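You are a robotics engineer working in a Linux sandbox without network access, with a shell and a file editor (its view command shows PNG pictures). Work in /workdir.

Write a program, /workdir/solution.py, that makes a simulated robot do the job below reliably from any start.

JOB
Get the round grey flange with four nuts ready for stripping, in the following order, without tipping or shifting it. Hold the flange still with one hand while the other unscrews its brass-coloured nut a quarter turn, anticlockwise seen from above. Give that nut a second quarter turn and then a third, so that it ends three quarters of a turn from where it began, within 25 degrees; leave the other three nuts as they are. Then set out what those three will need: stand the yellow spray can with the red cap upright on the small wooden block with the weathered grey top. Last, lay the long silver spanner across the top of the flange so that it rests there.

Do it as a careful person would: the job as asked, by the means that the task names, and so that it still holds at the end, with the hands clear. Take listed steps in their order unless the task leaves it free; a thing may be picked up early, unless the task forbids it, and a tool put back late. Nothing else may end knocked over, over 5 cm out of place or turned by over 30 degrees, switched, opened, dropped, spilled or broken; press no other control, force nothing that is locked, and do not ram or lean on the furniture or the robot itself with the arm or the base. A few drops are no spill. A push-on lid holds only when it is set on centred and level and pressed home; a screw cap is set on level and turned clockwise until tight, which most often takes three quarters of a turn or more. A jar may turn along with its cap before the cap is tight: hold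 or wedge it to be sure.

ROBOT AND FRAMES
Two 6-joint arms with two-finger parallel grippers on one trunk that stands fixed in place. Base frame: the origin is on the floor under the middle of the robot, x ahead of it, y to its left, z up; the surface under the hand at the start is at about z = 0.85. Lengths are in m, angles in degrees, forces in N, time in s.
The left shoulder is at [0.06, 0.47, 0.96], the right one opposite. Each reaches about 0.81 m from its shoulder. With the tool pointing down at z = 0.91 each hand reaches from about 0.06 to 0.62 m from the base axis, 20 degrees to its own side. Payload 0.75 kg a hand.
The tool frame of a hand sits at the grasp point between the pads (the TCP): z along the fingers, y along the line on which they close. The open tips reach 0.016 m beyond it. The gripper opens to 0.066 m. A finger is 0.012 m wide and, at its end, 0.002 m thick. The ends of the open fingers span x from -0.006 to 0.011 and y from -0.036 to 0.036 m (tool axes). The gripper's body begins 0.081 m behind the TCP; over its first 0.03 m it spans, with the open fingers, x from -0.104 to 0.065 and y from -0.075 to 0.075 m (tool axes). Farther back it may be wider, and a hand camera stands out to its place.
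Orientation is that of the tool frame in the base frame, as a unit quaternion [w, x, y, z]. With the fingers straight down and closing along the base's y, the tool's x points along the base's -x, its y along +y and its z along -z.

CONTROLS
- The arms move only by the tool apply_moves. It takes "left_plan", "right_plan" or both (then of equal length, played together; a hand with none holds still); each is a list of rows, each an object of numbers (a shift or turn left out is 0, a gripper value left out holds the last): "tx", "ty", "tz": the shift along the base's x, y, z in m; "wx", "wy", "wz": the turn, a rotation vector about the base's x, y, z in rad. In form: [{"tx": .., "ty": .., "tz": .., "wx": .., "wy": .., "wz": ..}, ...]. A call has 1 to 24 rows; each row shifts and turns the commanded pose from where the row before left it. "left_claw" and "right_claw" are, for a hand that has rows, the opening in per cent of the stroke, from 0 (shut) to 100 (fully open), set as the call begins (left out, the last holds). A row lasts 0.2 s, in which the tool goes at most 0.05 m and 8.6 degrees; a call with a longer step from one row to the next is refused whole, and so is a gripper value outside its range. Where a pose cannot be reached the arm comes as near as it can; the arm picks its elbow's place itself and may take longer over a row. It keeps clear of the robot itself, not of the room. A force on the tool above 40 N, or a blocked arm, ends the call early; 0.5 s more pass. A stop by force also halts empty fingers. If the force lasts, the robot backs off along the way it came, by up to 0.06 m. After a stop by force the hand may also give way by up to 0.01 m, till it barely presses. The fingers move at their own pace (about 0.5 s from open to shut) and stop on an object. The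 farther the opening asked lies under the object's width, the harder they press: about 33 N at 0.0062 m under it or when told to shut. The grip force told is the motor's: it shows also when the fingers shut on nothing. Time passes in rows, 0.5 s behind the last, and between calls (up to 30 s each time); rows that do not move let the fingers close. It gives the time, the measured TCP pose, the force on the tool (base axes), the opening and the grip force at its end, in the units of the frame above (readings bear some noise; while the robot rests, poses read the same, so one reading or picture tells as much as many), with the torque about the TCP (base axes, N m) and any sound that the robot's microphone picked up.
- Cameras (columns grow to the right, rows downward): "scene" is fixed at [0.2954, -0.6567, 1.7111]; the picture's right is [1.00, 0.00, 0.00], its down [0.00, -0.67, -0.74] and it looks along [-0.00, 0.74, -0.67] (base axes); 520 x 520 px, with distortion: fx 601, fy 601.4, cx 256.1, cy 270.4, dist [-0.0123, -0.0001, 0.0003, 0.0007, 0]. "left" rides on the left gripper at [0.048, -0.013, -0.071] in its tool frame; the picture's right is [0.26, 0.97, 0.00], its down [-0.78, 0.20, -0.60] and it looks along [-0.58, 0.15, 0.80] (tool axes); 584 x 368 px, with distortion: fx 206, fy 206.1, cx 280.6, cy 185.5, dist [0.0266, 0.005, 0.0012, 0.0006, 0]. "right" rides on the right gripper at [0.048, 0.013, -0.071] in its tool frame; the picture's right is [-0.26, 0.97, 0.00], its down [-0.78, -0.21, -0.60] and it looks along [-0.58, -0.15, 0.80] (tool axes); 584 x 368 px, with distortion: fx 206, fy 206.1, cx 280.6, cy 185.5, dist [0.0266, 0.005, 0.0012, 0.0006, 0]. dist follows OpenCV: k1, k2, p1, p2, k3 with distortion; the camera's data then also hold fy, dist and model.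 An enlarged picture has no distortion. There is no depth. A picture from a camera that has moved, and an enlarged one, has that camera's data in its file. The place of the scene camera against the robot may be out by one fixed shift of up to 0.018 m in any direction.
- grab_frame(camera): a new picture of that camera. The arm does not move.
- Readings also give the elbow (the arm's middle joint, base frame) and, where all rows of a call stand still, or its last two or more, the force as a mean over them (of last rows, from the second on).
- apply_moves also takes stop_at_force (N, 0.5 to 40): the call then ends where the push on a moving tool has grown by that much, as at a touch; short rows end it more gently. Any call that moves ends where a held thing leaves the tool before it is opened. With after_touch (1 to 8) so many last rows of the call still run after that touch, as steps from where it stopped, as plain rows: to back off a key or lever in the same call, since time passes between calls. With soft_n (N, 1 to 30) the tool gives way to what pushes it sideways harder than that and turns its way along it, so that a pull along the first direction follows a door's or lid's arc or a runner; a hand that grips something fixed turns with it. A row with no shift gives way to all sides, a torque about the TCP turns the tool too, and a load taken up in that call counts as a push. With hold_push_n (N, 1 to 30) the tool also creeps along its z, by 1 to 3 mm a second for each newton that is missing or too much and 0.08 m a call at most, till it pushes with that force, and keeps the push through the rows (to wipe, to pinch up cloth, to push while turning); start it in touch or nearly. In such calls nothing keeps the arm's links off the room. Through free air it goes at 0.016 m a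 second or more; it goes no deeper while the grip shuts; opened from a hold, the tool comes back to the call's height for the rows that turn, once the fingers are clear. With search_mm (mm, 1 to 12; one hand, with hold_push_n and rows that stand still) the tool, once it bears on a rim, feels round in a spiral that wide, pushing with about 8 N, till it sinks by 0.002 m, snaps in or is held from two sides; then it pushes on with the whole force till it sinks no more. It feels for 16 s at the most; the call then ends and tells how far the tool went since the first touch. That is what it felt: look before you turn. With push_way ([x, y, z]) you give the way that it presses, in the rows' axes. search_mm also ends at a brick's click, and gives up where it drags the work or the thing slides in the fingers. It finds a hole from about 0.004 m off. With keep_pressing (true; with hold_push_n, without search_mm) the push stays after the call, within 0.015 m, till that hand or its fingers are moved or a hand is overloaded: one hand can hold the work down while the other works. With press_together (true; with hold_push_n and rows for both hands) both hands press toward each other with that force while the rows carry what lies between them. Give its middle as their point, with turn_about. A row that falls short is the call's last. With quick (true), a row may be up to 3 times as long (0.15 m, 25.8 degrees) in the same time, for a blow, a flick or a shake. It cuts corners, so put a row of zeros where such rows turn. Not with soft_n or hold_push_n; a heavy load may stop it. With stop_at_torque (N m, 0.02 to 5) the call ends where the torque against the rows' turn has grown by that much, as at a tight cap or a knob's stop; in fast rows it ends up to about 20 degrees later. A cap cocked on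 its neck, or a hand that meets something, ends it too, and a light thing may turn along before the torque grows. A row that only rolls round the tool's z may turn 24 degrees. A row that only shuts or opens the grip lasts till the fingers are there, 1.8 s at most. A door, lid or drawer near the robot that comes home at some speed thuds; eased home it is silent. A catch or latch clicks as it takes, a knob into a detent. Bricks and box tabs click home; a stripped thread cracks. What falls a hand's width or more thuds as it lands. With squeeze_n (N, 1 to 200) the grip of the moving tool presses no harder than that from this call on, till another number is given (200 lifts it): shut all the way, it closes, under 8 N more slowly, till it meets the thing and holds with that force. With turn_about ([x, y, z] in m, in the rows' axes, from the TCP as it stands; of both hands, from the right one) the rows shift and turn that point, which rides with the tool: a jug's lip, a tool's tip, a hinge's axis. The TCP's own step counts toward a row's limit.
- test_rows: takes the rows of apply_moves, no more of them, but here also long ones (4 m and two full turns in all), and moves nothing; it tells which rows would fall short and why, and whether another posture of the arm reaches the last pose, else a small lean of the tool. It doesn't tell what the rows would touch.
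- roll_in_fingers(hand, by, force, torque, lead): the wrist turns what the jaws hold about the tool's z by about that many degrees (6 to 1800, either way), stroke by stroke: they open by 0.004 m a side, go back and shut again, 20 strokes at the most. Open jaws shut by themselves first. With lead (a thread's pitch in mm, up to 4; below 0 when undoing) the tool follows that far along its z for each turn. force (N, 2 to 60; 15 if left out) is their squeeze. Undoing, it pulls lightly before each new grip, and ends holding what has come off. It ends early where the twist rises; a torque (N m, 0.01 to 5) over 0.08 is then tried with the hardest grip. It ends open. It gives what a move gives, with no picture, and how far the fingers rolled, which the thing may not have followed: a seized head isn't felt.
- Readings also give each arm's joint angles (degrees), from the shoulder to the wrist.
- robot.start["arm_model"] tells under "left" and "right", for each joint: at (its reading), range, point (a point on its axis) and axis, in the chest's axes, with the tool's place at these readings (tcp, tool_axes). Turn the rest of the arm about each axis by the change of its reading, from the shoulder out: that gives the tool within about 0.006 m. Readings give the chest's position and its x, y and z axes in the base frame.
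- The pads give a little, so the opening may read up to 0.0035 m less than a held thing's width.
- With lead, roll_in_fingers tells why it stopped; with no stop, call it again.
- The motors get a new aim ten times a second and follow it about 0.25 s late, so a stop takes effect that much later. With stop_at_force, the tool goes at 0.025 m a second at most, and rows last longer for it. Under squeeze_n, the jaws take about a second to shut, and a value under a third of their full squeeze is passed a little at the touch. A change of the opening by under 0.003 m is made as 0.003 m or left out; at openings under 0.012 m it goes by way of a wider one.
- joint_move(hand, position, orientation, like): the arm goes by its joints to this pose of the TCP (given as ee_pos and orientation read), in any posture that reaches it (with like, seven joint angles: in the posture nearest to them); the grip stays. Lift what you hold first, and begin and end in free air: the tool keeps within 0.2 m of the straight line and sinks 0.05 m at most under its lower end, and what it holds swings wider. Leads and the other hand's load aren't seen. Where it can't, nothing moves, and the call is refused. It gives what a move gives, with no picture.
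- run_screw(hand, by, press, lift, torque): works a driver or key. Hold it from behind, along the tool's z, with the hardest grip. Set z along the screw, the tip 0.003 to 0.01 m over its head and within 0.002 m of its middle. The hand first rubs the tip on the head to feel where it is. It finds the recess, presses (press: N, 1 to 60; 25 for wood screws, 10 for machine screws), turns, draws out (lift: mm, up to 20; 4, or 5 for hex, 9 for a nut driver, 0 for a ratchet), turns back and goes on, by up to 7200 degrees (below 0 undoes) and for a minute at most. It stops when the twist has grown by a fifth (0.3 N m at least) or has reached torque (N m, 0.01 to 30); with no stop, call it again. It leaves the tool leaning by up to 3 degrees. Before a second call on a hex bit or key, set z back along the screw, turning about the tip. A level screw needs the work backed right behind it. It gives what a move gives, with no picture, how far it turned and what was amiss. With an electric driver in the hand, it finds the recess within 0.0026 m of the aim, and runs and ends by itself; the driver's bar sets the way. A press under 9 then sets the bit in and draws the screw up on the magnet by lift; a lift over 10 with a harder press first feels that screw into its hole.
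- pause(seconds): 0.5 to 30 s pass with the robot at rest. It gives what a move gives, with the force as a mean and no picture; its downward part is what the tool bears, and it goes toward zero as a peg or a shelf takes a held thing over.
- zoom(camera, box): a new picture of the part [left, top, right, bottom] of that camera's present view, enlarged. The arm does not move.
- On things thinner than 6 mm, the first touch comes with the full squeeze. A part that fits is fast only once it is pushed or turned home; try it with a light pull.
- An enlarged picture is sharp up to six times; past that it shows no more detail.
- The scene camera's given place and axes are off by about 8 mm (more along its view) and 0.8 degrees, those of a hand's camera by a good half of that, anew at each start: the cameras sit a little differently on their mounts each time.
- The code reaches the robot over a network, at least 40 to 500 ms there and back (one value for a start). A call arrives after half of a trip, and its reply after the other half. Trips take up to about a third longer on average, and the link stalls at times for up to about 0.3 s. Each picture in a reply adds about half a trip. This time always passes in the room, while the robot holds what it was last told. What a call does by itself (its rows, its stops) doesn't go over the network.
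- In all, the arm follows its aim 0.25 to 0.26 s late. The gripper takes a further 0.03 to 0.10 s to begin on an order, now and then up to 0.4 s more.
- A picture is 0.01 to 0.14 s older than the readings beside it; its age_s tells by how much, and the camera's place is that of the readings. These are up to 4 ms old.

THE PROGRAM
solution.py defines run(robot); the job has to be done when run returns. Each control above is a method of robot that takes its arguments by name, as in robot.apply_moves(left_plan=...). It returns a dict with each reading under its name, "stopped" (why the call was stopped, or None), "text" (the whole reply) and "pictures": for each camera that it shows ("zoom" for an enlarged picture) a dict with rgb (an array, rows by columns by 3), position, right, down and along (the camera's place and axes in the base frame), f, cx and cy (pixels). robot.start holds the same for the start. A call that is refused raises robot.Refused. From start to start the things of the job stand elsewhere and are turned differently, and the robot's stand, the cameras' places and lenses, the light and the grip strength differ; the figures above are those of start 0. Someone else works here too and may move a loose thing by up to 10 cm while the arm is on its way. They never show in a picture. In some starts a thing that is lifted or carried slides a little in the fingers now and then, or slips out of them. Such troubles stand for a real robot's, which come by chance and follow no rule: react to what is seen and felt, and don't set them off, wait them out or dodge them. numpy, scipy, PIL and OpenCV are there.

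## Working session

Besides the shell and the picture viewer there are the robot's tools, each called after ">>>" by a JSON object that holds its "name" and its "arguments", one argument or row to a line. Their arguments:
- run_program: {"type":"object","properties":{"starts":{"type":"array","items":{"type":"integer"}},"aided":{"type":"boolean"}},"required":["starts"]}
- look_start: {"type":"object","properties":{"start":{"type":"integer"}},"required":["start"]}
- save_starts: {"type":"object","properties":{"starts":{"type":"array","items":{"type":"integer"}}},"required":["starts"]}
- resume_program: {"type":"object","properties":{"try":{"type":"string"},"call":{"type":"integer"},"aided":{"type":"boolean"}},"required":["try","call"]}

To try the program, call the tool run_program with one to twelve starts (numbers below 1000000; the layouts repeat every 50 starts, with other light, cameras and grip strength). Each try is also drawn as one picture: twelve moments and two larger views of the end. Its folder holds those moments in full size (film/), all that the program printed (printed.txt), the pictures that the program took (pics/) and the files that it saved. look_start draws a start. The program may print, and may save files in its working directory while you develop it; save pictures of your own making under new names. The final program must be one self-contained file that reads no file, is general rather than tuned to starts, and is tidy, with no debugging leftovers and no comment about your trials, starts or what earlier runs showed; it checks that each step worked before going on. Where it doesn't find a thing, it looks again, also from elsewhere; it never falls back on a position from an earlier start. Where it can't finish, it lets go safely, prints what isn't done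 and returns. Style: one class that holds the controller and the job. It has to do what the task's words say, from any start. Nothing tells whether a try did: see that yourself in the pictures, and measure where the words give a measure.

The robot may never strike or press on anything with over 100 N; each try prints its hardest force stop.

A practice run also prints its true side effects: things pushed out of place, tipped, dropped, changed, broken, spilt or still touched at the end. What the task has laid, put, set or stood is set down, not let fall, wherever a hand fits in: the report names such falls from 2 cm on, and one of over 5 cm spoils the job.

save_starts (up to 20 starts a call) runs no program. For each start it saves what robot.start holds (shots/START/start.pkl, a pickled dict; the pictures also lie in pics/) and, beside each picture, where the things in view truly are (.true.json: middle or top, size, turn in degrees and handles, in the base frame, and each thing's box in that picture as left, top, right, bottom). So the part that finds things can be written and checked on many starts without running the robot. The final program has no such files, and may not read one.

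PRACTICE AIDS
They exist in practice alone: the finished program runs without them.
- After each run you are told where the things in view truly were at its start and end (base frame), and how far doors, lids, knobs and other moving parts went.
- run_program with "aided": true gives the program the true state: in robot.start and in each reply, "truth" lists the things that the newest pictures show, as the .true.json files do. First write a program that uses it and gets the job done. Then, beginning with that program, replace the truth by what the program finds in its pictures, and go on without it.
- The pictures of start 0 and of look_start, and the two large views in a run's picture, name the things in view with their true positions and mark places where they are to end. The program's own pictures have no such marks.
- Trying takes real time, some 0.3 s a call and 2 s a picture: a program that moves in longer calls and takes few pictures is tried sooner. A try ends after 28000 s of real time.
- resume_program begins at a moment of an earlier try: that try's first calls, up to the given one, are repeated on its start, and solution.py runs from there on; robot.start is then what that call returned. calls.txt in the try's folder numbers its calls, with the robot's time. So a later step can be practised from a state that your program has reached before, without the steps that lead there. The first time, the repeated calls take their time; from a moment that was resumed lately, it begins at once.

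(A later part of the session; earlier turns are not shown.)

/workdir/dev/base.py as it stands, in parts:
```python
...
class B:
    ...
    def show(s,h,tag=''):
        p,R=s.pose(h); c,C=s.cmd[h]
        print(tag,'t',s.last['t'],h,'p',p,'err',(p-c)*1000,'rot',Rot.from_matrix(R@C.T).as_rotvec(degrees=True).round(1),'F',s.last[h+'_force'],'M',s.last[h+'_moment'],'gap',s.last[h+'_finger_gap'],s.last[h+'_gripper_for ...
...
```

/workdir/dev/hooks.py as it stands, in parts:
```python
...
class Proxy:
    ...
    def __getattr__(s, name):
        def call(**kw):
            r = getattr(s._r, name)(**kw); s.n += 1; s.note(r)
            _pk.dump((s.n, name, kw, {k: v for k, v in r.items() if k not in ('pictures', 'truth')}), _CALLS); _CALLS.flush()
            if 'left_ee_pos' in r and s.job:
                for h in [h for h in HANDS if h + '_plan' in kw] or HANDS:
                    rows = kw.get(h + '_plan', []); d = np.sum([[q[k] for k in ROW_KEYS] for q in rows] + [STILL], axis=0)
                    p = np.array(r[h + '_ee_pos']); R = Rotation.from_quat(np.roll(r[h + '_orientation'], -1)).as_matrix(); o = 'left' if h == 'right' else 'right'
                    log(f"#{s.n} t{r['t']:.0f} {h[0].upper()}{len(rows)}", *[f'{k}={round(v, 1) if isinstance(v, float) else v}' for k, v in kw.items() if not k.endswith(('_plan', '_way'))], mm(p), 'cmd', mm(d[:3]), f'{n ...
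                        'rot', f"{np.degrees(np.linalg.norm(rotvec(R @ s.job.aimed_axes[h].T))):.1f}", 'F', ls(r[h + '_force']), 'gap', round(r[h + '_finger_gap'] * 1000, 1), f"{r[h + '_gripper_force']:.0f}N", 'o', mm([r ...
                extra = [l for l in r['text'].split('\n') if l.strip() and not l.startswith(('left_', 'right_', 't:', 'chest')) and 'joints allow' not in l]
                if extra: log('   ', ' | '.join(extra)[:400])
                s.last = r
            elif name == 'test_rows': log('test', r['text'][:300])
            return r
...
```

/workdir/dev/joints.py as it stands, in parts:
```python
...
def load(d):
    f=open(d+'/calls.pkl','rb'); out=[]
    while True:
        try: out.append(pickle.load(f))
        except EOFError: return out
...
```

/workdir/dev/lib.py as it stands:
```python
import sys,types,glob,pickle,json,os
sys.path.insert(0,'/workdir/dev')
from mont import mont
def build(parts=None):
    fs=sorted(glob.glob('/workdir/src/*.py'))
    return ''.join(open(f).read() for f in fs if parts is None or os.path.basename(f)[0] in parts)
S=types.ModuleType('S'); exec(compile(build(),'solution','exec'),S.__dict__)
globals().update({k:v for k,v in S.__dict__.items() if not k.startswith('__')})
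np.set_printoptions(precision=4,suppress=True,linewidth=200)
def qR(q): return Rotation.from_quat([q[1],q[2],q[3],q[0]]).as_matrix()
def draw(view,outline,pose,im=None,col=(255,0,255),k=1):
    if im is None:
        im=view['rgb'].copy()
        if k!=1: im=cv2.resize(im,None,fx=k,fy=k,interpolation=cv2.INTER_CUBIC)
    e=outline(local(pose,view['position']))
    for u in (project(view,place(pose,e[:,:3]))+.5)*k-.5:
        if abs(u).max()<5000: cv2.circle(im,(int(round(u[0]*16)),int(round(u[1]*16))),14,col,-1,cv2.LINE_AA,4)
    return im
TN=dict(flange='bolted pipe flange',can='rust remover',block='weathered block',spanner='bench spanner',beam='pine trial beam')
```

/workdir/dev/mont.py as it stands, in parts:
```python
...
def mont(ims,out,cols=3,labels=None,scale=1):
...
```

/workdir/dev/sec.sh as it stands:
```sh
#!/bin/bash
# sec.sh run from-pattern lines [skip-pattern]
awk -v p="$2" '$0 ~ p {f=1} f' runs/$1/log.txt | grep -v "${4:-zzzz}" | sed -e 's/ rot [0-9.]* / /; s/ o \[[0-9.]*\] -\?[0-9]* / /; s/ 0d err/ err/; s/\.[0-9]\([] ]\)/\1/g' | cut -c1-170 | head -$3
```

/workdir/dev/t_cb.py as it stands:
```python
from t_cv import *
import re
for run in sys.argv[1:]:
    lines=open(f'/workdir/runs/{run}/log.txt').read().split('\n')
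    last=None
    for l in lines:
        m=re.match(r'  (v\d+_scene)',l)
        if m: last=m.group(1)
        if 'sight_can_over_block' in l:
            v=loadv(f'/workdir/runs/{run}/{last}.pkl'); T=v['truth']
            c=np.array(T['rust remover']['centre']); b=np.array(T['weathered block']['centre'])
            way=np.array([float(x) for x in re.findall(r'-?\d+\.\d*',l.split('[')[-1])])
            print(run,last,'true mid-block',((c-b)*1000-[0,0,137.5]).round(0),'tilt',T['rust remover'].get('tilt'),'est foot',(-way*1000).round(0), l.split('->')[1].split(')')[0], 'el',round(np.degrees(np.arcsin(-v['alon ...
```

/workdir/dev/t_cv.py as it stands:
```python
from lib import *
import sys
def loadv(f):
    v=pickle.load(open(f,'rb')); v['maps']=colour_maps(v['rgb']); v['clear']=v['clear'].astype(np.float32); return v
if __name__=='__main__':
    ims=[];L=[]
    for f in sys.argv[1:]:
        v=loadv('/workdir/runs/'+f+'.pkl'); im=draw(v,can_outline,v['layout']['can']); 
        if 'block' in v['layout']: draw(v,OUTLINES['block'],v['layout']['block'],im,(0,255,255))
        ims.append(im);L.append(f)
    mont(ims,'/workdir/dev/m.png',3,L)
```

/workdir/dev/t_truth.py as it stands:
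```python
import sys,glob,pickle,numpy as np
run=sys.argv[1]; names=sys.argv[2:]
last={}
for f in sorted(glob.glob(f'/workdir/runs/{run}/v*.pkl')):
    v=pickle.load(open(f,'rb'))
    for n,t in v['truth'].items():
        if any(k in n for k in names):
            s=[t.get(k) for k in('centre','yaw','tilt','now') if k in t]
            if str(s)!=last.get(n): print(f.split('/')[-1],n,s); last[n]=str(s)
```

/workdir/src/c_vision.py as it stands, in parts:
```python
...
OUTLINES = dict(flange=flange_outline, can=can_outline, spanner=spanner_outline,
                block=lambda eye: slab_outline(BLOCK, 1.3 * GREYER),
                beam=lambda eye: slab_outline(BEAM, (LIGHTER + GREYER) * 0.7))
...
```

```bash
cd /workdir; cat > dev/show.py <<'E'
from t_cv import *
# show.py run/view ... : draws the layout as it stood at the NEXT saved view (i.e. after the fit)
ims=[];L=[]
args=sys.argv[1:]; sc=1
if args[0].startswith('x'): sc=float(args.pop(0)[1:])
for f in args:
    run,n=f.split('/'); fs=sorted(glob.glob(f'/workdir/runs/{run}/v*.pkl')); k=[i for i,x in enumerate(fs) if os.path.basename(x).startswith(f'v{int(n):03d}')][0]
    v=loadv(fs[k]); lay=pickle.load(open(fs[min(k+1,len(fs)-1)],'rb'))['layout']; im=v['rgb'].copy()
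    for name,col in dict(can=(255,0,255),block=(0,255,255),spanner=(255,0,0),flange=(0,255,0)).items():
        if name in lay: draw(v,OUTLINES[name],lay[name],im,col)
    ims.append(im);L.append(f)
mont(ims,'/workdir/dev/m.png',3,L,sc)
E
dev/sec.sh 013_start17 "== lay_spanner" 150 "settle\|skew\|face_brass\|fit_nut" | cut -c1-140
```

```text
== lay_spanner
  v179_scene
  > best_fit (flange, 0.8) -> ([553 93 847] yaw -0 tilt 0.0)
  v180_scene
  > fit (([554 91 850] yaw -0 tilt 0.1), 0.9252, 1) moved [1 -2 2]
  > best_fit (spanner, 0.8) -> ([281 190 851] yaw 100 tilt 0.1)
  v181_scene
  > best_fit (spanner, 0.8) -> ([282 190 851] yaw 100 tilt 0.4)
== pick_spanner
#182 t286 L1 left_claw=100 [305 383 1187] cmd [0 0 0] err [-0 0 0] F [1 -1 0] gap 65 0N 
    stops so far: 1, the hardest at 40 N
#183 t289 L13 [242 238 1051] cmd [-59 -146 -139] 32d err [-2 1 3] F [1 1 7] gap 65 0N 
    stops so far: 1, the hardest at 40 N
  v184_left
  > best_fit (spanner, 2) -> ([284 191 853] yaw 100 tilt 1.4)
  > plan_spanner_grip () -> ([1 0 17] yaw -0 tilt 146.0)
#185 t293 L13 [283 191 964] cmd [41 -45 -85] 37d err [-0 -0 -1] F [0 -1 7] gap 65 0N 
    stops so far: 1, the hardest at 40 N
  v186_left
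  > fit (([282 193 850] yaw 99 tilt 0.0), 0.9997, 0.5076) moved [-1 2 0]
#187 t295 L5 [282 195 921] cmd [-1 3 -41] 1d err [0 0 -0] F [-2 0 4] gap 65 0N 
    stops so far: 1, the hardest at 40 N
#188 t296 L3 [283 195 908] cmd [-0 -0 -14] err [1 0 0] F [2 0 8] gap 65 0N 
    stops so far: 1, the hardest at 40 N
  v189_left
  > fit (([279 193 850] yaw 99 tilt 0.1), 0.9747, 0.5985) moved [-2 0 0]
#190 t297 L1 left_claw=60 [283 195 907] cmd [0 0 0] err [-0 0 -1] F [-3 2 3] gap 39 0N 
    stops so far: 1, the hardest at 40 N
#191 t298 L3 [280 195 888] cmd [-3 -0 -20] err [1 0 0] F [2 0 6] gap 39 0N 
    stops so far: 1, the hardest at 40 N
#192 t299 L2 [279 195 880] cmd [-1 -0 -7] err [-0 -0 -0] F [2 0 7] gap 39 0N 
    stops so far: 1, the hardest at 40 N
#193 t302 L10 hold_push_n=2 [279 194 873] cmd [0 0 0] err [-0 -0 -6] F [3 0 6] gap 39 0N 
    stops so far: 1, the hardest at 40 N
#194 t304 L10 hold_push_n=2 [278 194 867] cmd [0 0 0] err [-0 -0 -6] F [-0 3 8] gap 39 0N 
    stops so far: 1, the hardest at 40 N
#195 t307 L10 hold_push_n=2 [278 194 867] cmd [0 0 0] err [0 -0 0] F [-0 4 12] gap 39 0N 
    stops so far: 1, the hardest at 40 N
#196 t308 L1 left_claw=0 [280 195 867] cmd [0 0 0] err [1 0 -0] F [0 4 7] gap 15 33N 
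    stops so far: 1, the hardest at 40 N
#197 t310 L6 [273 198 900] cmd [0 0 50] 1d err [-6 3 -16] F [0 -3 -12] gap 15 33N 
    stops so far: 1, the hardest at 40 N
#198 t311 L3 [281 193 918] cmd [6 -3 16] err [1 -1 1] F [2 -2 2] gap 0 26N stopped in row 3 (left hand): the held thing left the tool; the c
    stops so far: 1, the hardest at 40 N | stopped in row 3 (left hand): the held thing left the tool; the commanded pose is now the measure
!!! Trouble: the spanner slipped out.
== withdraw
#199 t312 L1 left_claw=51 [281 193 917] cmd [0 0 0] err [0 0 -0] F [-0 2 2] gap 34 0N 
    stops so far: 1, the hardest at 40 N
#200 t315 L8 [278 237 977] cmd [-2 45 66] err [-0 -1 -6] F [2 -3 -10] gap 34 0N 
    stops so far: 1, the hardest at 40 N
#201 t319 L19 [305 379 1165] cmd [26 143 180] 66d err [0 -1 7] F [-7 1 -11] gap 34 0N 
    stops so far: 1, the hardest at 40 N
#202 t321 L1 left_claw=100 [305 380 1165] cmd [0 0 0] err [0 0 0] F [-0 1 -0] gap 66 0N 
    stops so far: 1, the hardest at 40 N
== lay_spanner
  v203_scene
  > best_fit (flange, 0.8) -> ([553 93 847] yaw -0 tilt 0.0)
  v204_scene
  > fit (([554 91 850] yaw -0 tilt 0.1), 0.9254, 1) moved [1 -2 2]
  > best_fit (spanner, 0.8) -> ([278 191 851] yaw 98 tilt 0.1)
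  v205_scene
  > best_fit (spanner, 0.8) -> ([278 193 850] yaw 99 tilt 0.3)
== pick_spanner
#206 t328 L1 left_claw=100 [305 380 1165] cmd [0 0 0] err [0 -0 -0] F [-0 1 -0] gap 66 0N 
    stops so far: 1, the hardest at 40 N
#207 t332 L13 [241 241 1050] cmd [-64 -139 -117] 32d err [0 1 2] F [2 -1 6] gap 66 0N 
    stops so far: 1, the hardest at 40 N
  v208_left
  > best_fit (spanner, 2) -> ([280 192 853] yaw 98 tilt 1.5)
  > plan_spanner_grip () -> ([1 0 17] yaw -0 tilt 146.0)
#209 t336 L13 [279 192 964] cmd [38 -48 -84] 38d err [-0 -1 -0] F [1 -1 6] gap 66 0N 
    stops so far: 1, the hardest at 40 N
  v210_left
  > fit (([278 196 851] yaw 97 tilt 0.1), 1, 0.5076) moved [-1 3 1]
#211 t338 L5 [278 197 923] cmd [-1 4 -42] 1d err [-0 -0 0] F [0 -0 7] gap 66 0N 
    stops so far: 1, the hardest at 40 N
#212 t339 L3 [279 197 908] cmd [0 0 -14] err [0 -0 0] F [0 -0 6] gap 66 0N 
    stops so far: 1, the hardest at 40 N
  v213_left
  > fit (([276 195 851] yaw 97 tilt 0.1), 0.9747, 0.5985) moved [-2 -0 1]
#214 t340 L1 left_claw=60 [278 198 907] cmd [0 0 0] err [-0 1 -1] F [-3 2 4] gap 39 0N 
    stops so far: 1, the hardest at 40 N
#215 t341 L3 [277 198 889] cmd [-2 -0 -19] err [1 0 1] F [2 0 7] gap 39 0N 
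    stops so far: 1, the hardest at 40 N
#216 t342 L2 [276 197 880] cmd [-1 -0 -8] err [0 0 -0] F [2 0 6] gap 39 0N 
    stops so far: 1, the hardest at 40 N
#217 t345 L10 hold_push_n=2 [276 197 873] cmd [0 0 0] err [-0 -0 -6] F [3 -1 6] gap 39 0N 
    stops so far: 1, the hardest at 40 N
#218 t348 L10 hold_push_n=2 [276 196 867] cmd [0 0 0] err [0 -0 -6] F [0 1 10] gap 39 0N 
    stops so far: 1, the hardest at 40 N
#219 t350 L10 hold_push_n=2 [276 196 866] cmd [0 0 0] err [0 0 -0] F [2 -2 2] gap 39 0N 
    stops so far: 1, the hardest at 40 N
#220 t351 L1 left_claw=0 [277 197 866] cmd [0 0 0] err [0 0 0] F [4 -2 3] gap 15 33N 
    stops so far: 1, the hardest at 40 N
#221 t353 L6 [272 202 902] cmd [0 0 50] 1d err [-4 5 -14] F [2 -3 -12] gap 15 33N 
    stops so far: 1, the hardest at 40 N
#222 t358 L24 [523 100 986] cmd [249 -96 81] 100d err [1 -5 2] F [-18 20 -9] gap 15 33N 
    stops so far: 1, the hardest at 40 N
#223 t360 L4 [538 96 986] cmd [14 -2 0] 5d err [0 -0 -0] F [-21 24 -8] gap 15 33N 
    stops so far: 1, the hardest at 40 N
  v224_left
  > best_fit (flange, 2) -> ([555 90 853] yaw 0 tilt 0.5)
  v225_left
  > level (left) -> ([556 90 850] yaw -112 tilt 0.0)
#226 t361 L5 [554 88 967] cmd [15 -7 -18] err [-0 -1 -0] F [-11 12 -3] gap 15 33N 
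    stops so far: 1, the hardest at 40 N
  v227_left
  > best_fit (flange, 2) -> None
!!! Trouble: the flange is not where it was.
== withdraw
== put_back
#228 t363 L4 [547 96 964] cmd [-10 7 20] 2d err [3 0 -23] F [14 -13 -3] gap 15 33N 
    stops so far: 1, the hardest at 40 N
#229 t364 L4 [544 97 988] cmd [-3 -0 23] err [0 1 0] F [-4 4 -6] gap 15 33N 
    left hand out of reach, approached as far as the arm can: row 2 (row 2: the arm is stretched; short by 0.006 m and 0 degrees) | stops so
#230 t370 L24 [275 197 954] cmd [-267 99 -48] 105d err [-1 0 14] F [6 -5 2] gap 15 33N 
    stops so far: 1, the hardest at 40 N
#231 t371 L4 [275 198 916] cmd [0 0 -45] err [0 0 6] F [-0 -1 5] gap 15 33N 
    stops so far: 1, the hardest at 40 N
#232 t372 L3 [277 197 898] cmd [1 -1 -16] err [0 0 -1] F [1 -0 5] gap 15 33N 
    stops so far: 1, the hardest at 40 N
== put_down
#233 t375 L10 hold_push_n=2 [277 197 892] cmd [0 0 0] err [-0 0 -5] F [-2 1 4] gap 15 33N 
    stops so far: 1, the hardest at 40 N
#234 t377 L10 hold_push_n=2 [277 197 885] cmd [0 0 0] err [0 -0 -6] F [-0 1 5] gap 15 34N 
    stops so far: 1, the hardest at 40 N
#235 t380 L10 hold_push_n=2 [277 197 878] cmd [0 0 0] err [0 0 -7] F [-0 1 3] gap 15 33N 
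    stops so far: 1, the hardest at 40 N
#236 t382 L10 hold_push_n=2 [277 197 871] cmd [0 0 0] err [-0 -0 -6] F [1 -0 5] gap 15 33N 
    stops so far: 1, the hardest at 40 N
#237 t383 L1 left_claw=48 [277 197 871] cmd [0 0 0] err [0 0 -0] F [-1 2 5] gap 31 0N 
    stops so far: 1, the hardest at 40 N
#238 t386 L9 [270 251 934] cmd [-4 51 73] 2d err [-3 1 -10] F [2 -4 -8] gap 31 0N 
    stops so far: 1, the hardest at 40 N
#239 t388 L8 [271 295 1001] cmd [0 46 65] 4d err [1 -2 1] F [1 -3 -8] gap 31 0N 
    stops so far: 1, the hardest at 40 N
#240 t393 L23 [306 380 1167] cmd [32 85 159] 67d err [2 -0 7] F [-7 4 -11] gap 31 0N 
    stops so far: 1, the hardest at 40 N
#241 t395 L1 left_claw=100 [306 381 1167] cmd [0 0 0] err [0 0 0] F [-1 2 -1] gap 65 0N 
    stops so far: 1, the hardest at 40 N
== lay_spanner
  v242_scene
  > best_fit (flange, 0.8) -> ([553 93 847] yaw 0 tilt 0.0)
  v243_scene
  > fit (([554 91 850] yaw -0 tilt 0.1), 0.9268, 1) moved [1 -2 2]
  > best_fit (spanner, 0.8) -> ([280 189 851] yaw 98 tilt 0.1)
  v244_scene
  > best_fit (spanner, 0.8) -> ([280 193 850] yaw 98 tilt 0.3)
== pick_spanner
#245 t402 L1 left_claw=100 [306 380 1167] cmd [0 0 0] err [0 -0 -0] F [-1 1 1] gap 65 0N 
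```

```bash
cd /workdir; sed -i 's/| grep -v "${4:-zzzz}"/| grep -v "^    stops so far" | grep -v "${4:-zzzz}"/' dev/sec.sh; sed -i "s/and 'joints allow' not in l\]/and 'joints allow' not in l and not l.startswith('stops so far')]/" dev/hooks.py; grep -n "Trouble\|stopped in\|force" runs/013_start17/log.txt | grep -v "^[0-9]*:    stops so far: 1, the hardest at 40 N$" | cut -c1-230; awk '/^#245/{f=1} f' runs/013_start17/log.txt | grep -v "^#\|stops so\|settle\|skew\|face_brass\|fit_nut\|flange" | cut -c1-120 | head -50; python3 dev/t_truth.py 013_start17 spanner
```

```text
238:#112 t176 L5 [532.0 50.0 911.4] cmd [-3.8 10.7 29.5] 1d err [1.8 -4.6 -22.7] rot 0.8 F [-22 17 -4] gap 34.2 0N o [907.5] 1 stopped in row 5 (left hand): the force on the tool passed its limit at 40 N (the readings are from aft
239:    stops so far: 1, the hardest at 40 N | stopped in row 5 (left hand): the force on the tool passed its limit at 40 N (the readings are from after the stop); the commanded pose is now the measured one
459:#198 t311 L3 [281.2 193.7 918.0] cmd [6.3 -3.5 16.7] 0d err [1.0 -1.5 1.0] rot 2.6 F [2 -2 2] gap 0.0 26N o [1171.5] 3 stopped in row 3 (left hand): the held thing left the tool; the commanded pose is now the measured one
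460:    stops so far: 1, the hardest at 40 N | stopped in row 3 (left hand): the held thing left the tool; the commanded pose is now the measured one
461:!!! Trouble: the spanner slipped out.
534:!!! Trouble: the flange is not where it was.
614:#261 t428 L6 [274.9 199.4 902.3] cmd [0.0 0.0 50.0] 2d err [-5.1 2.7 -14.9] rot 3.5 F [-1 0 1] gap 0.0 23N o [1171.7] 0 stopped in row 6 (left hand): the held thing left the tool; the commanded pose is now the measured one
615:    stops so far: 1, the hardest at 40 N | stopped in row 6 (left hand): the held thing left the tool; the commanded pose is now the measured one
616:!!! Trouble: the spanner slipped out.
643:!!! Trouble: the spanner is not where it was.
664:!!! Trouble: the spanner is not where it was.
  v247_left
  > best_fit (spanner, 2) -> ([283.7 191.3 851.1] yaw 98.0 tilt 1.3)
  > plan_spanner_grip () -> ([1.7 0.0 17.7] yaw -0.0 tilt 146.0)
  v250_left
  > fit (([280.9 195.9 848.9] yaw 97.2 tilt 0.1), 1, 0.5152) moved [-2.8 4.6 -1.1]
  v253_left
  > fit (([279.2 195.1 848.5] yaw 97.0 tilt 0.1), 1, 0.5985) moved [-1.7 -0.8 -1.5]
!!! Trouble: the spanner slipped out.
== withdraw
== lay_spanner
  v266_scene
  v267_scene
  > fit (([554.8 91.3 849.9] yaw -0.0 tilt 0.1), 0.9249, 1) moved [1.2 -1.9 2.2]
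  > best_fit (spanner, 0.8) -> ([242.1 2.8 849.8] yaw -90.2 tilt 0.0)
  v268_scene
  > best_fit (spanner, 0.8) -> ([245.3 7.9 849.7] yaw 89.9 tilt 0.0)
== pick_spanner
  v271_left
  > best_fit (spanner, 2) -> None
!!! Trouble: the spanner is not where it was.
== withdraw
== lay_spanner
  v273_scene
  v274_scene
  > fit (([554.8 91.3 850.0] yaw -0.0 tilt 0.2), 0.9242, 1) moved [1.2 -1.9 2.2]
  > best_fit (spanner, 0.8) -> ([242.1 2.6 849.7] yaw -90.2 tilt 0.0)
  v275_scene
  > best_fit (spanner, 0.8) -> ([245.3 10.7 849.8] yaw 89.9 tilt 0.0)
== pick_spanner
  v278_left
  > best_fit (spanner, 2) -> None
!!! Trouble: the spanner is not where it was.
== withdraw
== withdraw
v000_left.pkl bench spanner [[0.282, 0.191, 0.853], 101.0, 0]
v203_scene.pkl bench spanner [[0.279, 0.192, 0.853], 99.0, 0]
v224_left.pkl bench spanner [[0.544, 0.102, 0.969], -158.0, 1]
v227_left.pkl bench spanner [[0.559, 0.093, 0.95], -157.0, 1]
v242_scene.pkl bench spanner [[0.281, 0.192, 0.853], 98.0, 0]
v266_scene.pkl bench spanner [[0.274, 0.195, 0.853], 98.0, 0]
```

```bash
cd /workdir/dev; python3 show.py 013_start17/227 013_start17/266 013_start17/253 013_start0/223 013_start0/225 013_start0/228
```

```text
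(no output)
```

View /workdir/dev/m.png

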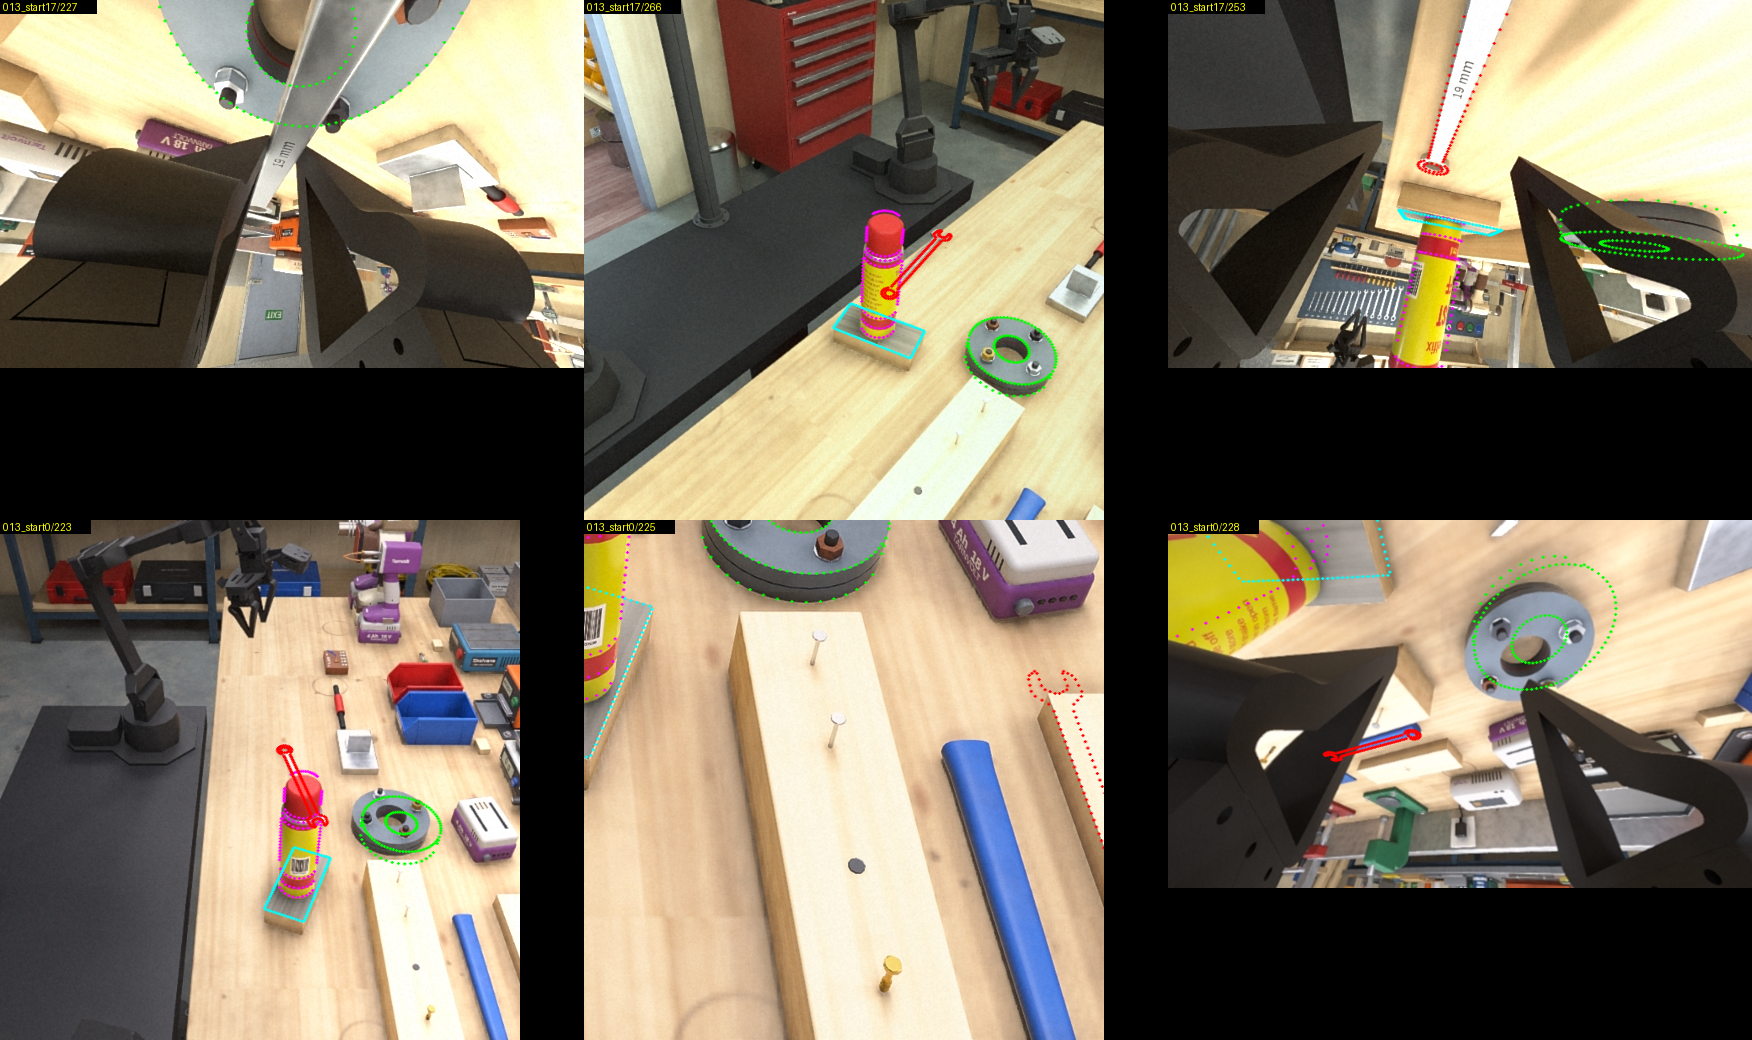

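```bash
cd /workdir; python3 dev/t_truth.py 013_start11 spanner; grep -B9 -A2 "Trouble: the spanner slipped" runs/013_start11/log.txt | grep -v "stops so\|settle\|skew\|face_brass\|fit_nut" | sed -e 's/ rot [0-9.]* / /; s/ o \[[0-9.]*\] -\?[0-9]* / /; s/ 0d err/ err/; s/\.[0-9]\([] ]\)/\1/g' | cut -c1-150; python3 dev/t_truth.py 013_start14 spanner;  dev/sec.sh 013_start14 "== pick_spanner" 80 "settle\|skew\|face_brass\|fit_nut" | cut -c1-130 | tail -42
```

```text
v000_left.pkl bench spanner [[0.363, 0.356, 0.853], 100.0, 0]
v254_scene.pkl bench spanner [[0.362, 0.355, 0.853], 101.0, 0]
v276_left.pkl bench spanner [[0.548, 0.259, 0.974], -164.0, 1]
v280_left.pkl bench spanner [[0.549, 0.253, 0.942], -164.0, 1]
v288_scene.pkl bench spanner [[0.548, 0.251, 0.887], -165.0, 0]
#243 t447 L10 hold_push_n=2 [361 358 873] cmd [0 0 0] err [-0 0 -6] F [1 -1 7] gap 39 0N 
#244 t449 L10 hold_push_n=2 [361 358 867] cmd [0 0 0] err [0 0 -6] F [2 -1 7] gap 39 0N 
#245 t452 L10 hold_push_n=2 [361 358 866] cmd [0 0 0] err [0 0 -0] F [1 -1 9] gap 39 0N 
#246 t453 L1 left_claw=0 [361 358 866] cmd [0 0 0] err [0 0 -0] F [1 0 7] gap 15 34N 
#247 t455 L6 [356 360 901] cmd [0 0 50] 1d err [-5 1 -15] F [-0 -1 -12] gap 15 33N 
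#248 t456 L3 [362 358 915] cmd [5 -1 15] err [0 -0 -0] F [1 -1 -13] gap 15 33N 
#249 t458 L24 [368 356 982] cmd [176 -102 67] 96d err [-169 100 -0] F [5 -1 4] gap 0 25N stopped in row 5 (left hand): the held thing left the tool; t
    stopped in row 5 (left hand): the held thing left the tool; the commanded pose is now the measured one
#250 t463 L23 [537 257 980] cmd [169 -100 0] 95d err [-0 1 -2] F [-23 10 -7] gap 0 26N 
!!! Trouble: the spanner slipped out.
== withdraw
#251 t465 L1 left_claw=51 [537 257 980] cmd [0 0 0] err [0 0 -0] F [8 -3 4] gap 33 0N 
--
  v281_left
  > level (left) -> ([540 248 850] yaw 60 tilt 0.0)
#282 t519 L4 [544 247 929] cmd [-0 -1 -31] err [-0 -1 3] F [1 -1 1] gap 0 26N stopped in row 4 (left hand): the held thing left the tool; the commande
    stopped in row 4 (left hand): the held thing left the tool; the commanded pose is now the measured one
#283 t520 L3 [544 248 916] cmd [0 1 -12] 1d err [-0 -0 -0] F [14 -7 4] gap 0 26N 
!!! Trouble: the spanner slipped out.
== withdraw
#284 t522 L1 left_claw=51 [544 249 914] cmd [0 0 0] err [0 0 -2] F [15 -7 2] gap 33 0N 
v000_left.pkl bench spanner [[0.261, 0.233, 0.853], -101.0, 0]
v237_left.pkl bench spanner [[0.606, 0.133, 0.965], -15.0, 3]
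v243_left.pkl bench spanner [[0.596, 0.142, 0.95], -14.0, 4]
v254_scene.pkl bench spanner [[0.595, 0.142, 0.9], -15.0, 9]
#227 t428 L3 [262 238 887] cmd [-0 4 -18] err [0 -1 1] F [2 -2 8] gap 39 0N 
#228 t429 L2 [262 238 880] cmd [-0 1 -7] err [0 -0 0] F [2 -2 7] gap 39 0N 
#229 t432 L10 hold_push_n=2 [263 239 874] cmd [0 0 0] err [0 0 -6] F [3 -1 8] gap 39 0N 
#230 t435 L10 hold_push_n=2 [262 239 869] cmd [0 0 0] err [-0 0 -5] F [1 1 7] gap 39 0N 
#231 t437 L10 hold_push_n=2 [263 239 866] cmd [0 0 0] err [0 -0 -3] F [0 -1 6] gap 39 0N 
#232 t440 L10 hold_push_n=2 [263 239 866] cmd [0 0 0] err [0 0 -0] F [1 2 13] gap 39 0N 
#233 t441 L1 left_claw=0 [264 239 866] cmd [0 0 0] err [0 0 0] F [0 2 12] gap 15 33N 
#234 t443 L6 [258 242 901] cmd [0 0 50] 1d err [-6 3 -15] F [-0 -1 -14] gap 15 33N 
#235 t449 L24 [579 131 982] cmd [319 -107 82] 84d err [2 -3 -0] F [-22 14 -9] gap 15 33N 
#236 t450 L4 [599 129 983] cmd [18 -1 0] 4d err [0 0 -0] F [-29 21 -11] gap 15 33N 
  v237_left
  > best_fit (flange, 2) -> ([588 137 854] yaw 0 tilt 0.8)
  v238_left
  > level (left) -> ([588 139 850] yaw -150 tilt 0.0)
#239 t453 L3 [590 139 945] cmd [-10 9 -15] 1d err [1 0 -22] F [28 -20 1] gap 15 33N 
#240 t454 L2 [588 140 946] cmd [-1 -0 5] err [0 1 -4] F [6 -4 -10] gap 15 33N 
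#241 t455 L2 [588 140 955] cmd [-0 -1 10] err [-0 1 -0] F [-3 3 -11] gap 15 33N 
#242 t456 L2 [588 138 968] cmd [0 -1 7] err [0 -0 4] F [-6 5 -11] gap 15 33N 
  v243_left
  > best_fit (flange, 2) -> ([587 139 850] yaw 0 tilt 0.2)
  v244_left
  > level (left) -> ([587 138 850] yaw -152 tilt 0.0)
#245 t458 L4 [587 138 938] cmd [-0 -0 -34] 1d err [-0 -0 5] F [25 -19 1] gap 15 33N 
#246 t460 L3 [587 138 925] cmd [0 0 -15] err [-0 -0 2] F [24 -17 2] gap 15 33N 
#247 t461 L2 [587 138 921] cmd [0 0 -7] err [-0 -0 2] F [20 -16 2] gap 15 33N 
== put_down
#248 t464 L10 hold_push_n=2 [587 138 918] cmd [0 0 0] err [-0 0 -3] F [15 -12 8] gap 15 33N 
#249 t466 L10 hold_push_n=2 [587 138 918] cmd [0 0 0] err [0 -0 0] F [15 -12 8] gap 15 33N 
#250 t468 L1 left_claw=48 [587 138 917] cmd [0 0 0] err [0 0 -0] F [10 -8 4] gap 31 0N 
#251 t470 L9 [554 152 981] cmd [-36 11 81] 1d err [3 1 -17] F [4 -3 -6] gap 31 0N 
== withdraw
#252 t476 L23 [307 378 1184] cmd [-250 229 180] 15d err [2 -2 22] F [1 -2 -10] gap 31 0N 
#253 t477 L1 left_claw=100 [307 379 1184] cmd [0 0 0] err [0 0 0] F [2 -2 -5] gap 65 0N 
  v254_scene
  > best_fit (flange, 0.8) -> ([596 134 849] yaw 0 tilt 0.3)
  v255_scene
  > fit (([597 133 850] yaw 0 tilt 0.5), 0.7552, 1) moved [0 -0 0]
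  > best_fit (spanner, 0.8) -> ([611 148 884] yaw -3 tilt 0.1)
  v256_scene
  > best_fit (spanner, 0.8) -> None
== withdraw
!!! Done: the nut is turned by 270 degrees, the can and the spanner are set out.
```

```bash
cd /workdir/dev; python3 show.py 013_start14/243 013_start14/255 013_start14/256; ls ../runs/013_start14/film
```

```text
00_0s.png
01_20s.png
02_77s.png
03_126s.png
04_162s.png
05_192s.png
06_240s.png
07_281s.png
08_350s.png
09_392s.png
10_449s.png
11_483s.png
```

View /workdir/dev/m.png

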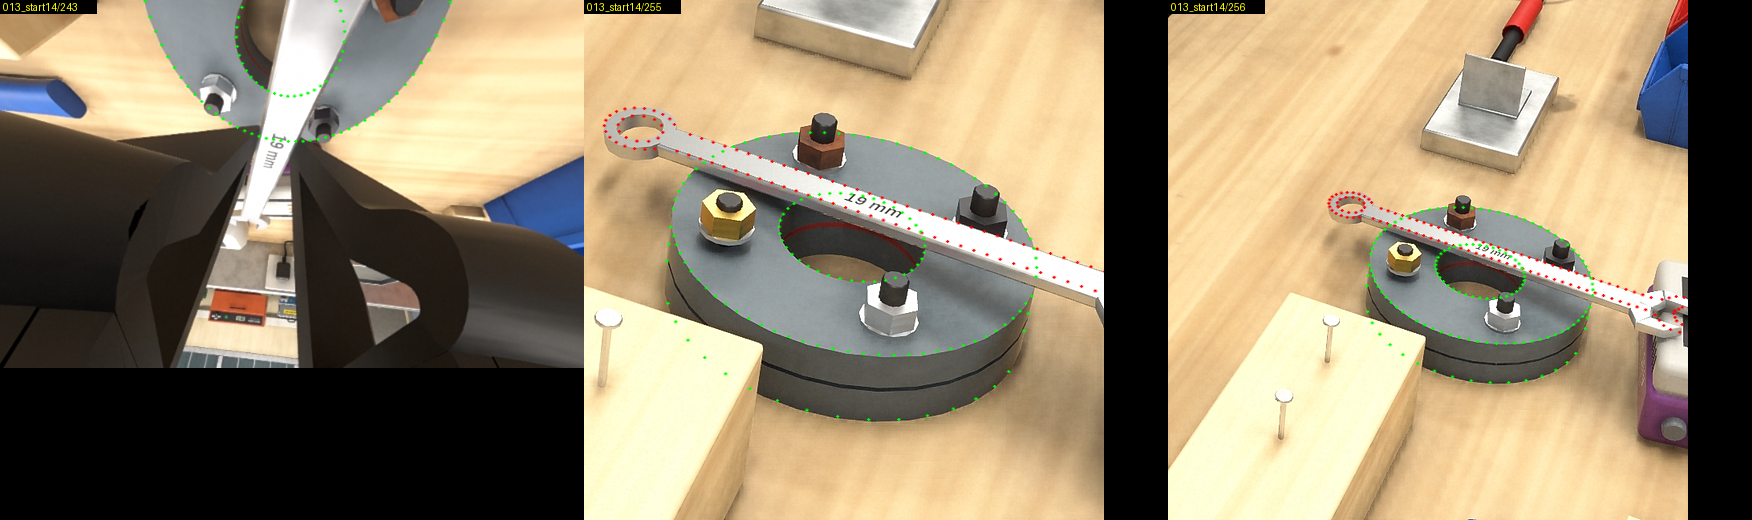

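```bash
cd /workdir; python3 dev/t_cb.py 013_start{0,6,11,23,26} | cut -c10-150; for s in 6 23; do grep -B3 "Trouble: the carried\|Trouble: the spanner is not under" runs/013_start$s/log.txt | grep -v "^    stops" | cut -c1-140; done; python3 dev/t_truth.py 013_start11 rust | tail -5
```

```text
0 v202_scene true mid-block [-16.   8.  27.] tilt 3 est foot [-20.  16.  24.]  (([342.4 25.3 913.7] yaw 0.0 tilt 2.9 el 42
0 v207_scene true mid-block [ -4. -10.  25.] tilt 2 est foot [-7. -8. 23.]  (([355.1 1.0 912.5] yaw -0.0 tilt 3.0 el 42
0 v210_scene true mid-block [-4. -9.  1.] tilt 2 est foot [-7. -8. -0.]  (([355.0 0.1 890.1] yaw -0.0 tilt 3.0 el 42
0 v216_scene true mid-block [-3. -6.  0.] tilt 1 est foot [-5. -4. -0.]  (([357.4 4.9 889.4] yaw -0.0 tilt 1.8 el 42
6 v197_scene true mid-block [-10.   7.  31.] tilt 1 est foot [-10.   8.  33.]  (([347.2 86.3 921.1] yaw -0.0 tilt 1.9 el 51
6 v205_scene true mid-block [-2. -7.  0.] tilt 1 est foot [-2. -4. -0.]  (([356.1 73.8 888.4] yaw -0.0 tilt 1.1 el 51
11 v173_scene true mid-block [-5. -8. 27.] tilt 1 est foot [-15.  -0.  20.]  (([310.1 30.9 910.4] yaw 0.0 tilt 0.9 el 36
11 v177_scene true mid-block [  8. -11.   1.] tilt 3 est foot [ -0. -10.  -0.]  (([324.9 21.0 890.0] yaw -0.0 tilt 2.9 el 36
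11 v186_scene true mid-block [ 3. -9.  1.] tilt 5 est foot [ -4. -12.  -0.]  (([320.7 20.1 889.9] yaw -0.0 tilt 3.9 el 36
11 v195_scene true mid-block [  4. -10.   1.] tilt 5 est foot [ -4. -12.  -0.]  (([321.0 20.0 889.7] yaw -0.0 tilt 3.8 el 36
11 v204_scene true mid-block [  3. -11.   2.] tilt 5 est foot [ -4. -13.  -0.]  (([320.6 18.2 890.0] yaw -0.0 tilt 4.2 el 36
11 v211_scene true mid-block [  2. -14.   2.] tilt 5 est foot [ -5. -17.  -0.]  (([319.5 14.5 890.1] yaw -0.0 tilt 4.1 el 36
11 v220_scene true mid-block [ 5. -9.  2.] tilt 5 est foot [ -3. -11.  -0.]  (([321.9 20.0 890.3] yaw -0.0 tilt 3.9 el 36
23 v225_scene true mid-block [-4. -4. 17.] tilt 5 est foot [ -2. -14.  21.]  (([352.5 37.3 910.6] yaw 0.1 tilt 4.8 el 50
23 v229_scene true mid-block [ 2. -4.  2.] tilt 5 est foot [ -2. -18.  -0.]  (([352.5 33.4 889.2] yaw 0.0 tilt 4.7 el 50
23 v236_scene true mid-block [ 2. -7.  2.] tilt 6 est foot [ -4. -24.  -0.]  (([350.7 27.7 889.2] yaw -0.0 tilt 6.1 el 50
23 v243_scene true mid-block [ -1. -11.  41.] tilt 8 est foot [  7. -14.  44.]  (([361.2 36.9 932.7] yaw 0.0 tilt 4.2 el 50
23 v273_scene true mid-block [-2. -6. 15.] tilt 3 est foot [ -1. -12.  19.]  (([353.9 39.2 908.6] yaw 0.0 tilt 2.9 el 50
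23 v277_scene true mid-block [ 1. -3.  1.] tilt 5 est foot [ -3. -16.  -0.]  (([351.5 35.7 889.1] yaw 0.0 tilt 4.4 el 50
23 v284_scene true mid-block [ 4. -6.  2.] tilt 6 est foot [ -1. -23.  -0.]  (([353.8 29.1 889.3] yaw -0.0 tilt 5.7 el 50
23 v289_scene true mid-block [ 0. -7. 25.] tilt 7 est foot [ -5. -23.  29.]  (([349.9 28.2 918.3] yaw -0.1 tilt 7.4 el 50
23 v295_scene true mid-block [ -2. -10.  25.] tilt 6 est foot [ -6. -24.  30.]  (([349.0 27.2 918.7] yaw -0.1 tilt 6.2 el 50
23 v298_scene true mid-block [ 0. -7.  9.] tilt 5 est foot [ -3. -18.  14.]  (([352.4 33.2 903.2] yaw -0.0 tilt 5.3 el 50
23 v305_scene true mid-block [ 0. -5.  1.] tilt 5 est foot [ -6. -19.  -0.]  (([349.2 32.8 889.4] yaw -0.0 tilt 4.6 el 50
23 v312_scene true mid-block [ 3. -8.  2.] tilt 5 est foot [ -3. -23.  -0.]  (([352.1 28.6 889.3] yaw -0.0 tilt 5.2 el 50
23 v346_scene true mid-block [-9.  0. 25.] tilt 2 est foot [-11.   0.  28.]  (([343.5 52.3 916.1] yaw -0.0 tilt 1.9 el 50
23 v350_scene true mid-block [1. 8. 0.] tilt 1 est foot [-6.  4. -0.]  (([349.5 56.7 888.6] yaw 0.0 tilt 1.1 el 50
26 v233_scene true mid-block [ -8. -10.  31.] tilt 3 est foot [-22. -19.  28.]  (([363.4 41.1 920.7] yaw -0.0 tilt 2.9 el 36
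26 v235_scene true mid-block [ 6.  6. 21.] tilt 2 est foot [-4. -2. 19.]  (([380.6 57.6 911.5] yaw -0.0 tilt 1.8 el 36
26 v238_scene true mid-block [7. 8. 0.] tilt 1 est foot [-1.  0. -0.]  (([384.3 60.3 892.4] yaw -0.0 tilt 1.5 el 36
  > settle (right, 0.004, 0.008, 3) -> True
  v170_scene
  > best_fit (can, 3) -> None
!!! Trouble: the carried can does not show.
--
  > settle (left, 0.004, 0.01, 3) -> True
  v224_left
  > fit (([241.0 305.3 850.3] yaw -79.6 tilt 0.0), 0.01812, 0.6212) moved [3.1 -0.4 0.3]
!!! Trouble: the spanner is not under the fingers.
  v248_scene
  > best_fit (can, 3) -> None
!!! Trouble: the carried can does not show.
v195_scene.pkl rust remover [[0.337, 0.016, 1.009], -86.0, 5]
v204_scene.pkl rust remover [[0.336, 0.015, 1.01], -86.0, 5]
v211_scene.pkl rust remover [[0.335, 0.012, 1.01], -87.0, 5]
v220_scene.pkl rust remover [[0.338, 0.017, 1.01], -87.0, 5]
v226_scene.pkl rust remover [[0.338, 0.004, 1.008], -91.0, 0]
```

```bash
cd /workdir; awk '/v173_scene/{f=1} /v204_scene/{f=0} f' runs/013_start11/log.txt | grep -v "best_fit\|^    stops" | sed -e 's/ o \[[0-9.]*\] -\?[0-9]* / /; s/ 0d err/ err/; s/\.[0-9]\([] ]\)/\1/g; s/ gap 5. 3.N//' | cut -c1-130; grep -B12 "v173_scene" runs/013_start11/log.txt | grep "^#" | sed -e 's/ o \[[0-9.]*\] -\?[0-9]* / /; s/ 0d err/ err/; s/\.[0-9]\([] ]\)/\1/g' | cut -c1-130; cd dev; python3 show.py 013_start11/195 013_start23/248 013_start6/170 013_start23/236 013_start6/224
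```

```text
  v173_scene
  > sight_can_over_block (False) -> (([310 30 910] yaw 0 tilt 0.9), [ 0.0149  0.0001 -0.0201])
#174 t340 R3 [340 30 1127] cmd [16 -3 -2] 2d err [-2 1 -0] rot 2 F [-12 -23 -18] 
  > settle (right, 0.003, 0.006, 5) -> True
#175 t342 R10 hold_push_n=2 [342 33 1103] cmd [0 0 0] err [1 3 -23] rot 3 F [11 20 11] 
#176 t345 R10 hold_push_n=2 [342 33 1104] cmd [0 0 0] err [-0 -0 0] rot 2 F [-1 -2 -6] 
  v177_scene
  > sight_can_over_block () -> (([324 21 890] yaw -0 tilt 2.9), [0.     0.0104 0.    ])
#178 t347 R3 [342 29 1124] cmd [0 0 15] 3d err [0 -3 5] rot 2 F [-11 -24 -18] 
#179 t348 R2 [339 39 1104] cmd [-6 5 -1] 3d err [3 4 -18] rot 4 F [13 25 8] 
#180 t349 R2 [336 37 1106] cmd [-3 -4 5] err [0 2 -2] rot 4 F [13 26 6] 
#181 t350 R2 [334 34 1111] cmd [-0 -2 9] err [-1 -0 -4] rot 5 F [1 1 -12] 
#182 t351 R2 [333 31 1140] cmd [1 0 10] err [-2 -3 18] rot 3 F [-8 -15 -17] 
#183 t352 R2 [334 32 1142] cmd [2 3 -4] err [-2 -2 5] rot 3 F [-5 -10 -7] 
  > settle (right, 0.003, 0.006, 5) -> False
#184 t354 R10 hold_push_n=2 [336 37 1103] cmd [0 0 0] err [2 5 -38] rot 4 F [12 26 10] 
#185 t357 R10 hold_push_n=2 [336 36 1104] cmd [0 0 0] err [0 -0 0] rot 4 F [12 24 8] 
  v186_scene
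  > sight_can_over_block () -> (([320 20 889] yaw -0 tilt 3.9), [0.0041 0.0116 0.    ])
#187 t359 R3 [335 31 1135] cmd [0 0 15] 4d err [-0 -4 16] rot 2 F [-11 -25 -20] 
#188 t360 R2 [337 40 1103] cmd [0 2 -10] 4d err [1 6 -21] rot 4 F [14 28 9] 
#189 t361 R2 [336 36 1108] cmd [-1 -6 5] err [-0 2 -0] rot 4 F [13 26 7] 
#190 t362 R2 [335 32 1114] cmd [0 -2 8] err [-0 -1 -3] rot 4 F [0 1 -12] 
#191 t363 R2 [335 30 1138] cmd [0 1 8] err [-1 -3 15] rot 3 F [-7 -14 -16] 
#192 t364 R2 [335 31 1143] cmd [1 3 -3] err [-1 -3 8] rot 2 F [-11 -24 -19] 
  > settle (right, 0.003, 0.006, 5) -> False
#193 t367 R10 hold_push_n=2 [337 36 1103] cmd [0 0 0] err [2 5 -39] rot 4 F [13 26 9] 
#194 t369 R10 hold_push_n=2 [337 36 1104] cmd [0 0 0] err [-0 -0 0] rot 3 F [12 24 10] 
  v195_scene
  > sight_can_over_block () -> (([321 20 889] yaw -0 tilt 3.8), [0.0036 0.012  0.    ])
#196 t371 R3 [336 31 1133] cmd [0 0 15] 4d err [-1 -4 14] rot 2 F [-11 -26 -20] 
#197 t372 R2 [339 40 1103] cmd [0 3 -8] 4d err [3 5 -20] rot 4 F [14 28 10] 
#198 t373 R2 [337 37 1109] cmd [-3 -5 5] err [1 2 -0] rot 4 F [13 24 5] 
#199 t374 R2 [336 33 1114] cmd [-1 -2 8] err [-0 -1 -3] rot 5 F [3 5 -8] 
#200 t375 R2 [334 31 1133] cmd [0 1 8] err [-1 -3 10] rot 4 F [-4 -11 -16] 
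#201 t376 R2 [335 31 1143] cmd [1 3 -2] err [-1 -3 12] rot 3 F [-10 -22 -20] 
  > settle (right, 0.003, 0.006, 5) -> False
#202 t379 R10 hold_push_n=2 [336 37 1103] cmd [0 0 0] err [1 5 -39] rot 4 F [13 26 10] 
#203 t382 R10 hold_push_n=2 [336 36 1103] cmd [0 0 0] err [-0 -1 0] rot 4 F [12 25 9] 
#166 t325 R2 [368 -224 1102] cmd [1 -0 -6] err [1 -0 -0] rot 1 F [-1 1 7] gap 66 0N 
#167 t327 R5 [389 -207 1072] cmd [21 18 -28] err [-0 -1 -0] rot 1 F [0 -1 6] gap 66 0N 
#168 t328 R2 [390 -207 1063] cmd [0 1 -9] err [0 -0 0] rot 1 F [1 -1 7] gap 66 0N 
#169 t330 R1 right_claw=0 [390 -206 1063] cmd [0 0 0] err [-0 0 -0] rot 1 F [-1 0 7] gap 54 33N 
#170 t332 R7 [389 -206 1126] cmd [0 0 71] 2d err [-0 -0 -8] rot 2 F [-10 -9 -12] gap 54 33N 
#171 t333 R2 [390 -206 1134] cmd [0 0 8] err [0 0 0] rot 2 F [-10 -9 -13] gap 54 33N 
#172 t338 R23 [326 31 1129] cmd [-65 237 -0] 24d err [2 0 -4] rot 2 F [-10 -21 -16] gap 53 31N 
```

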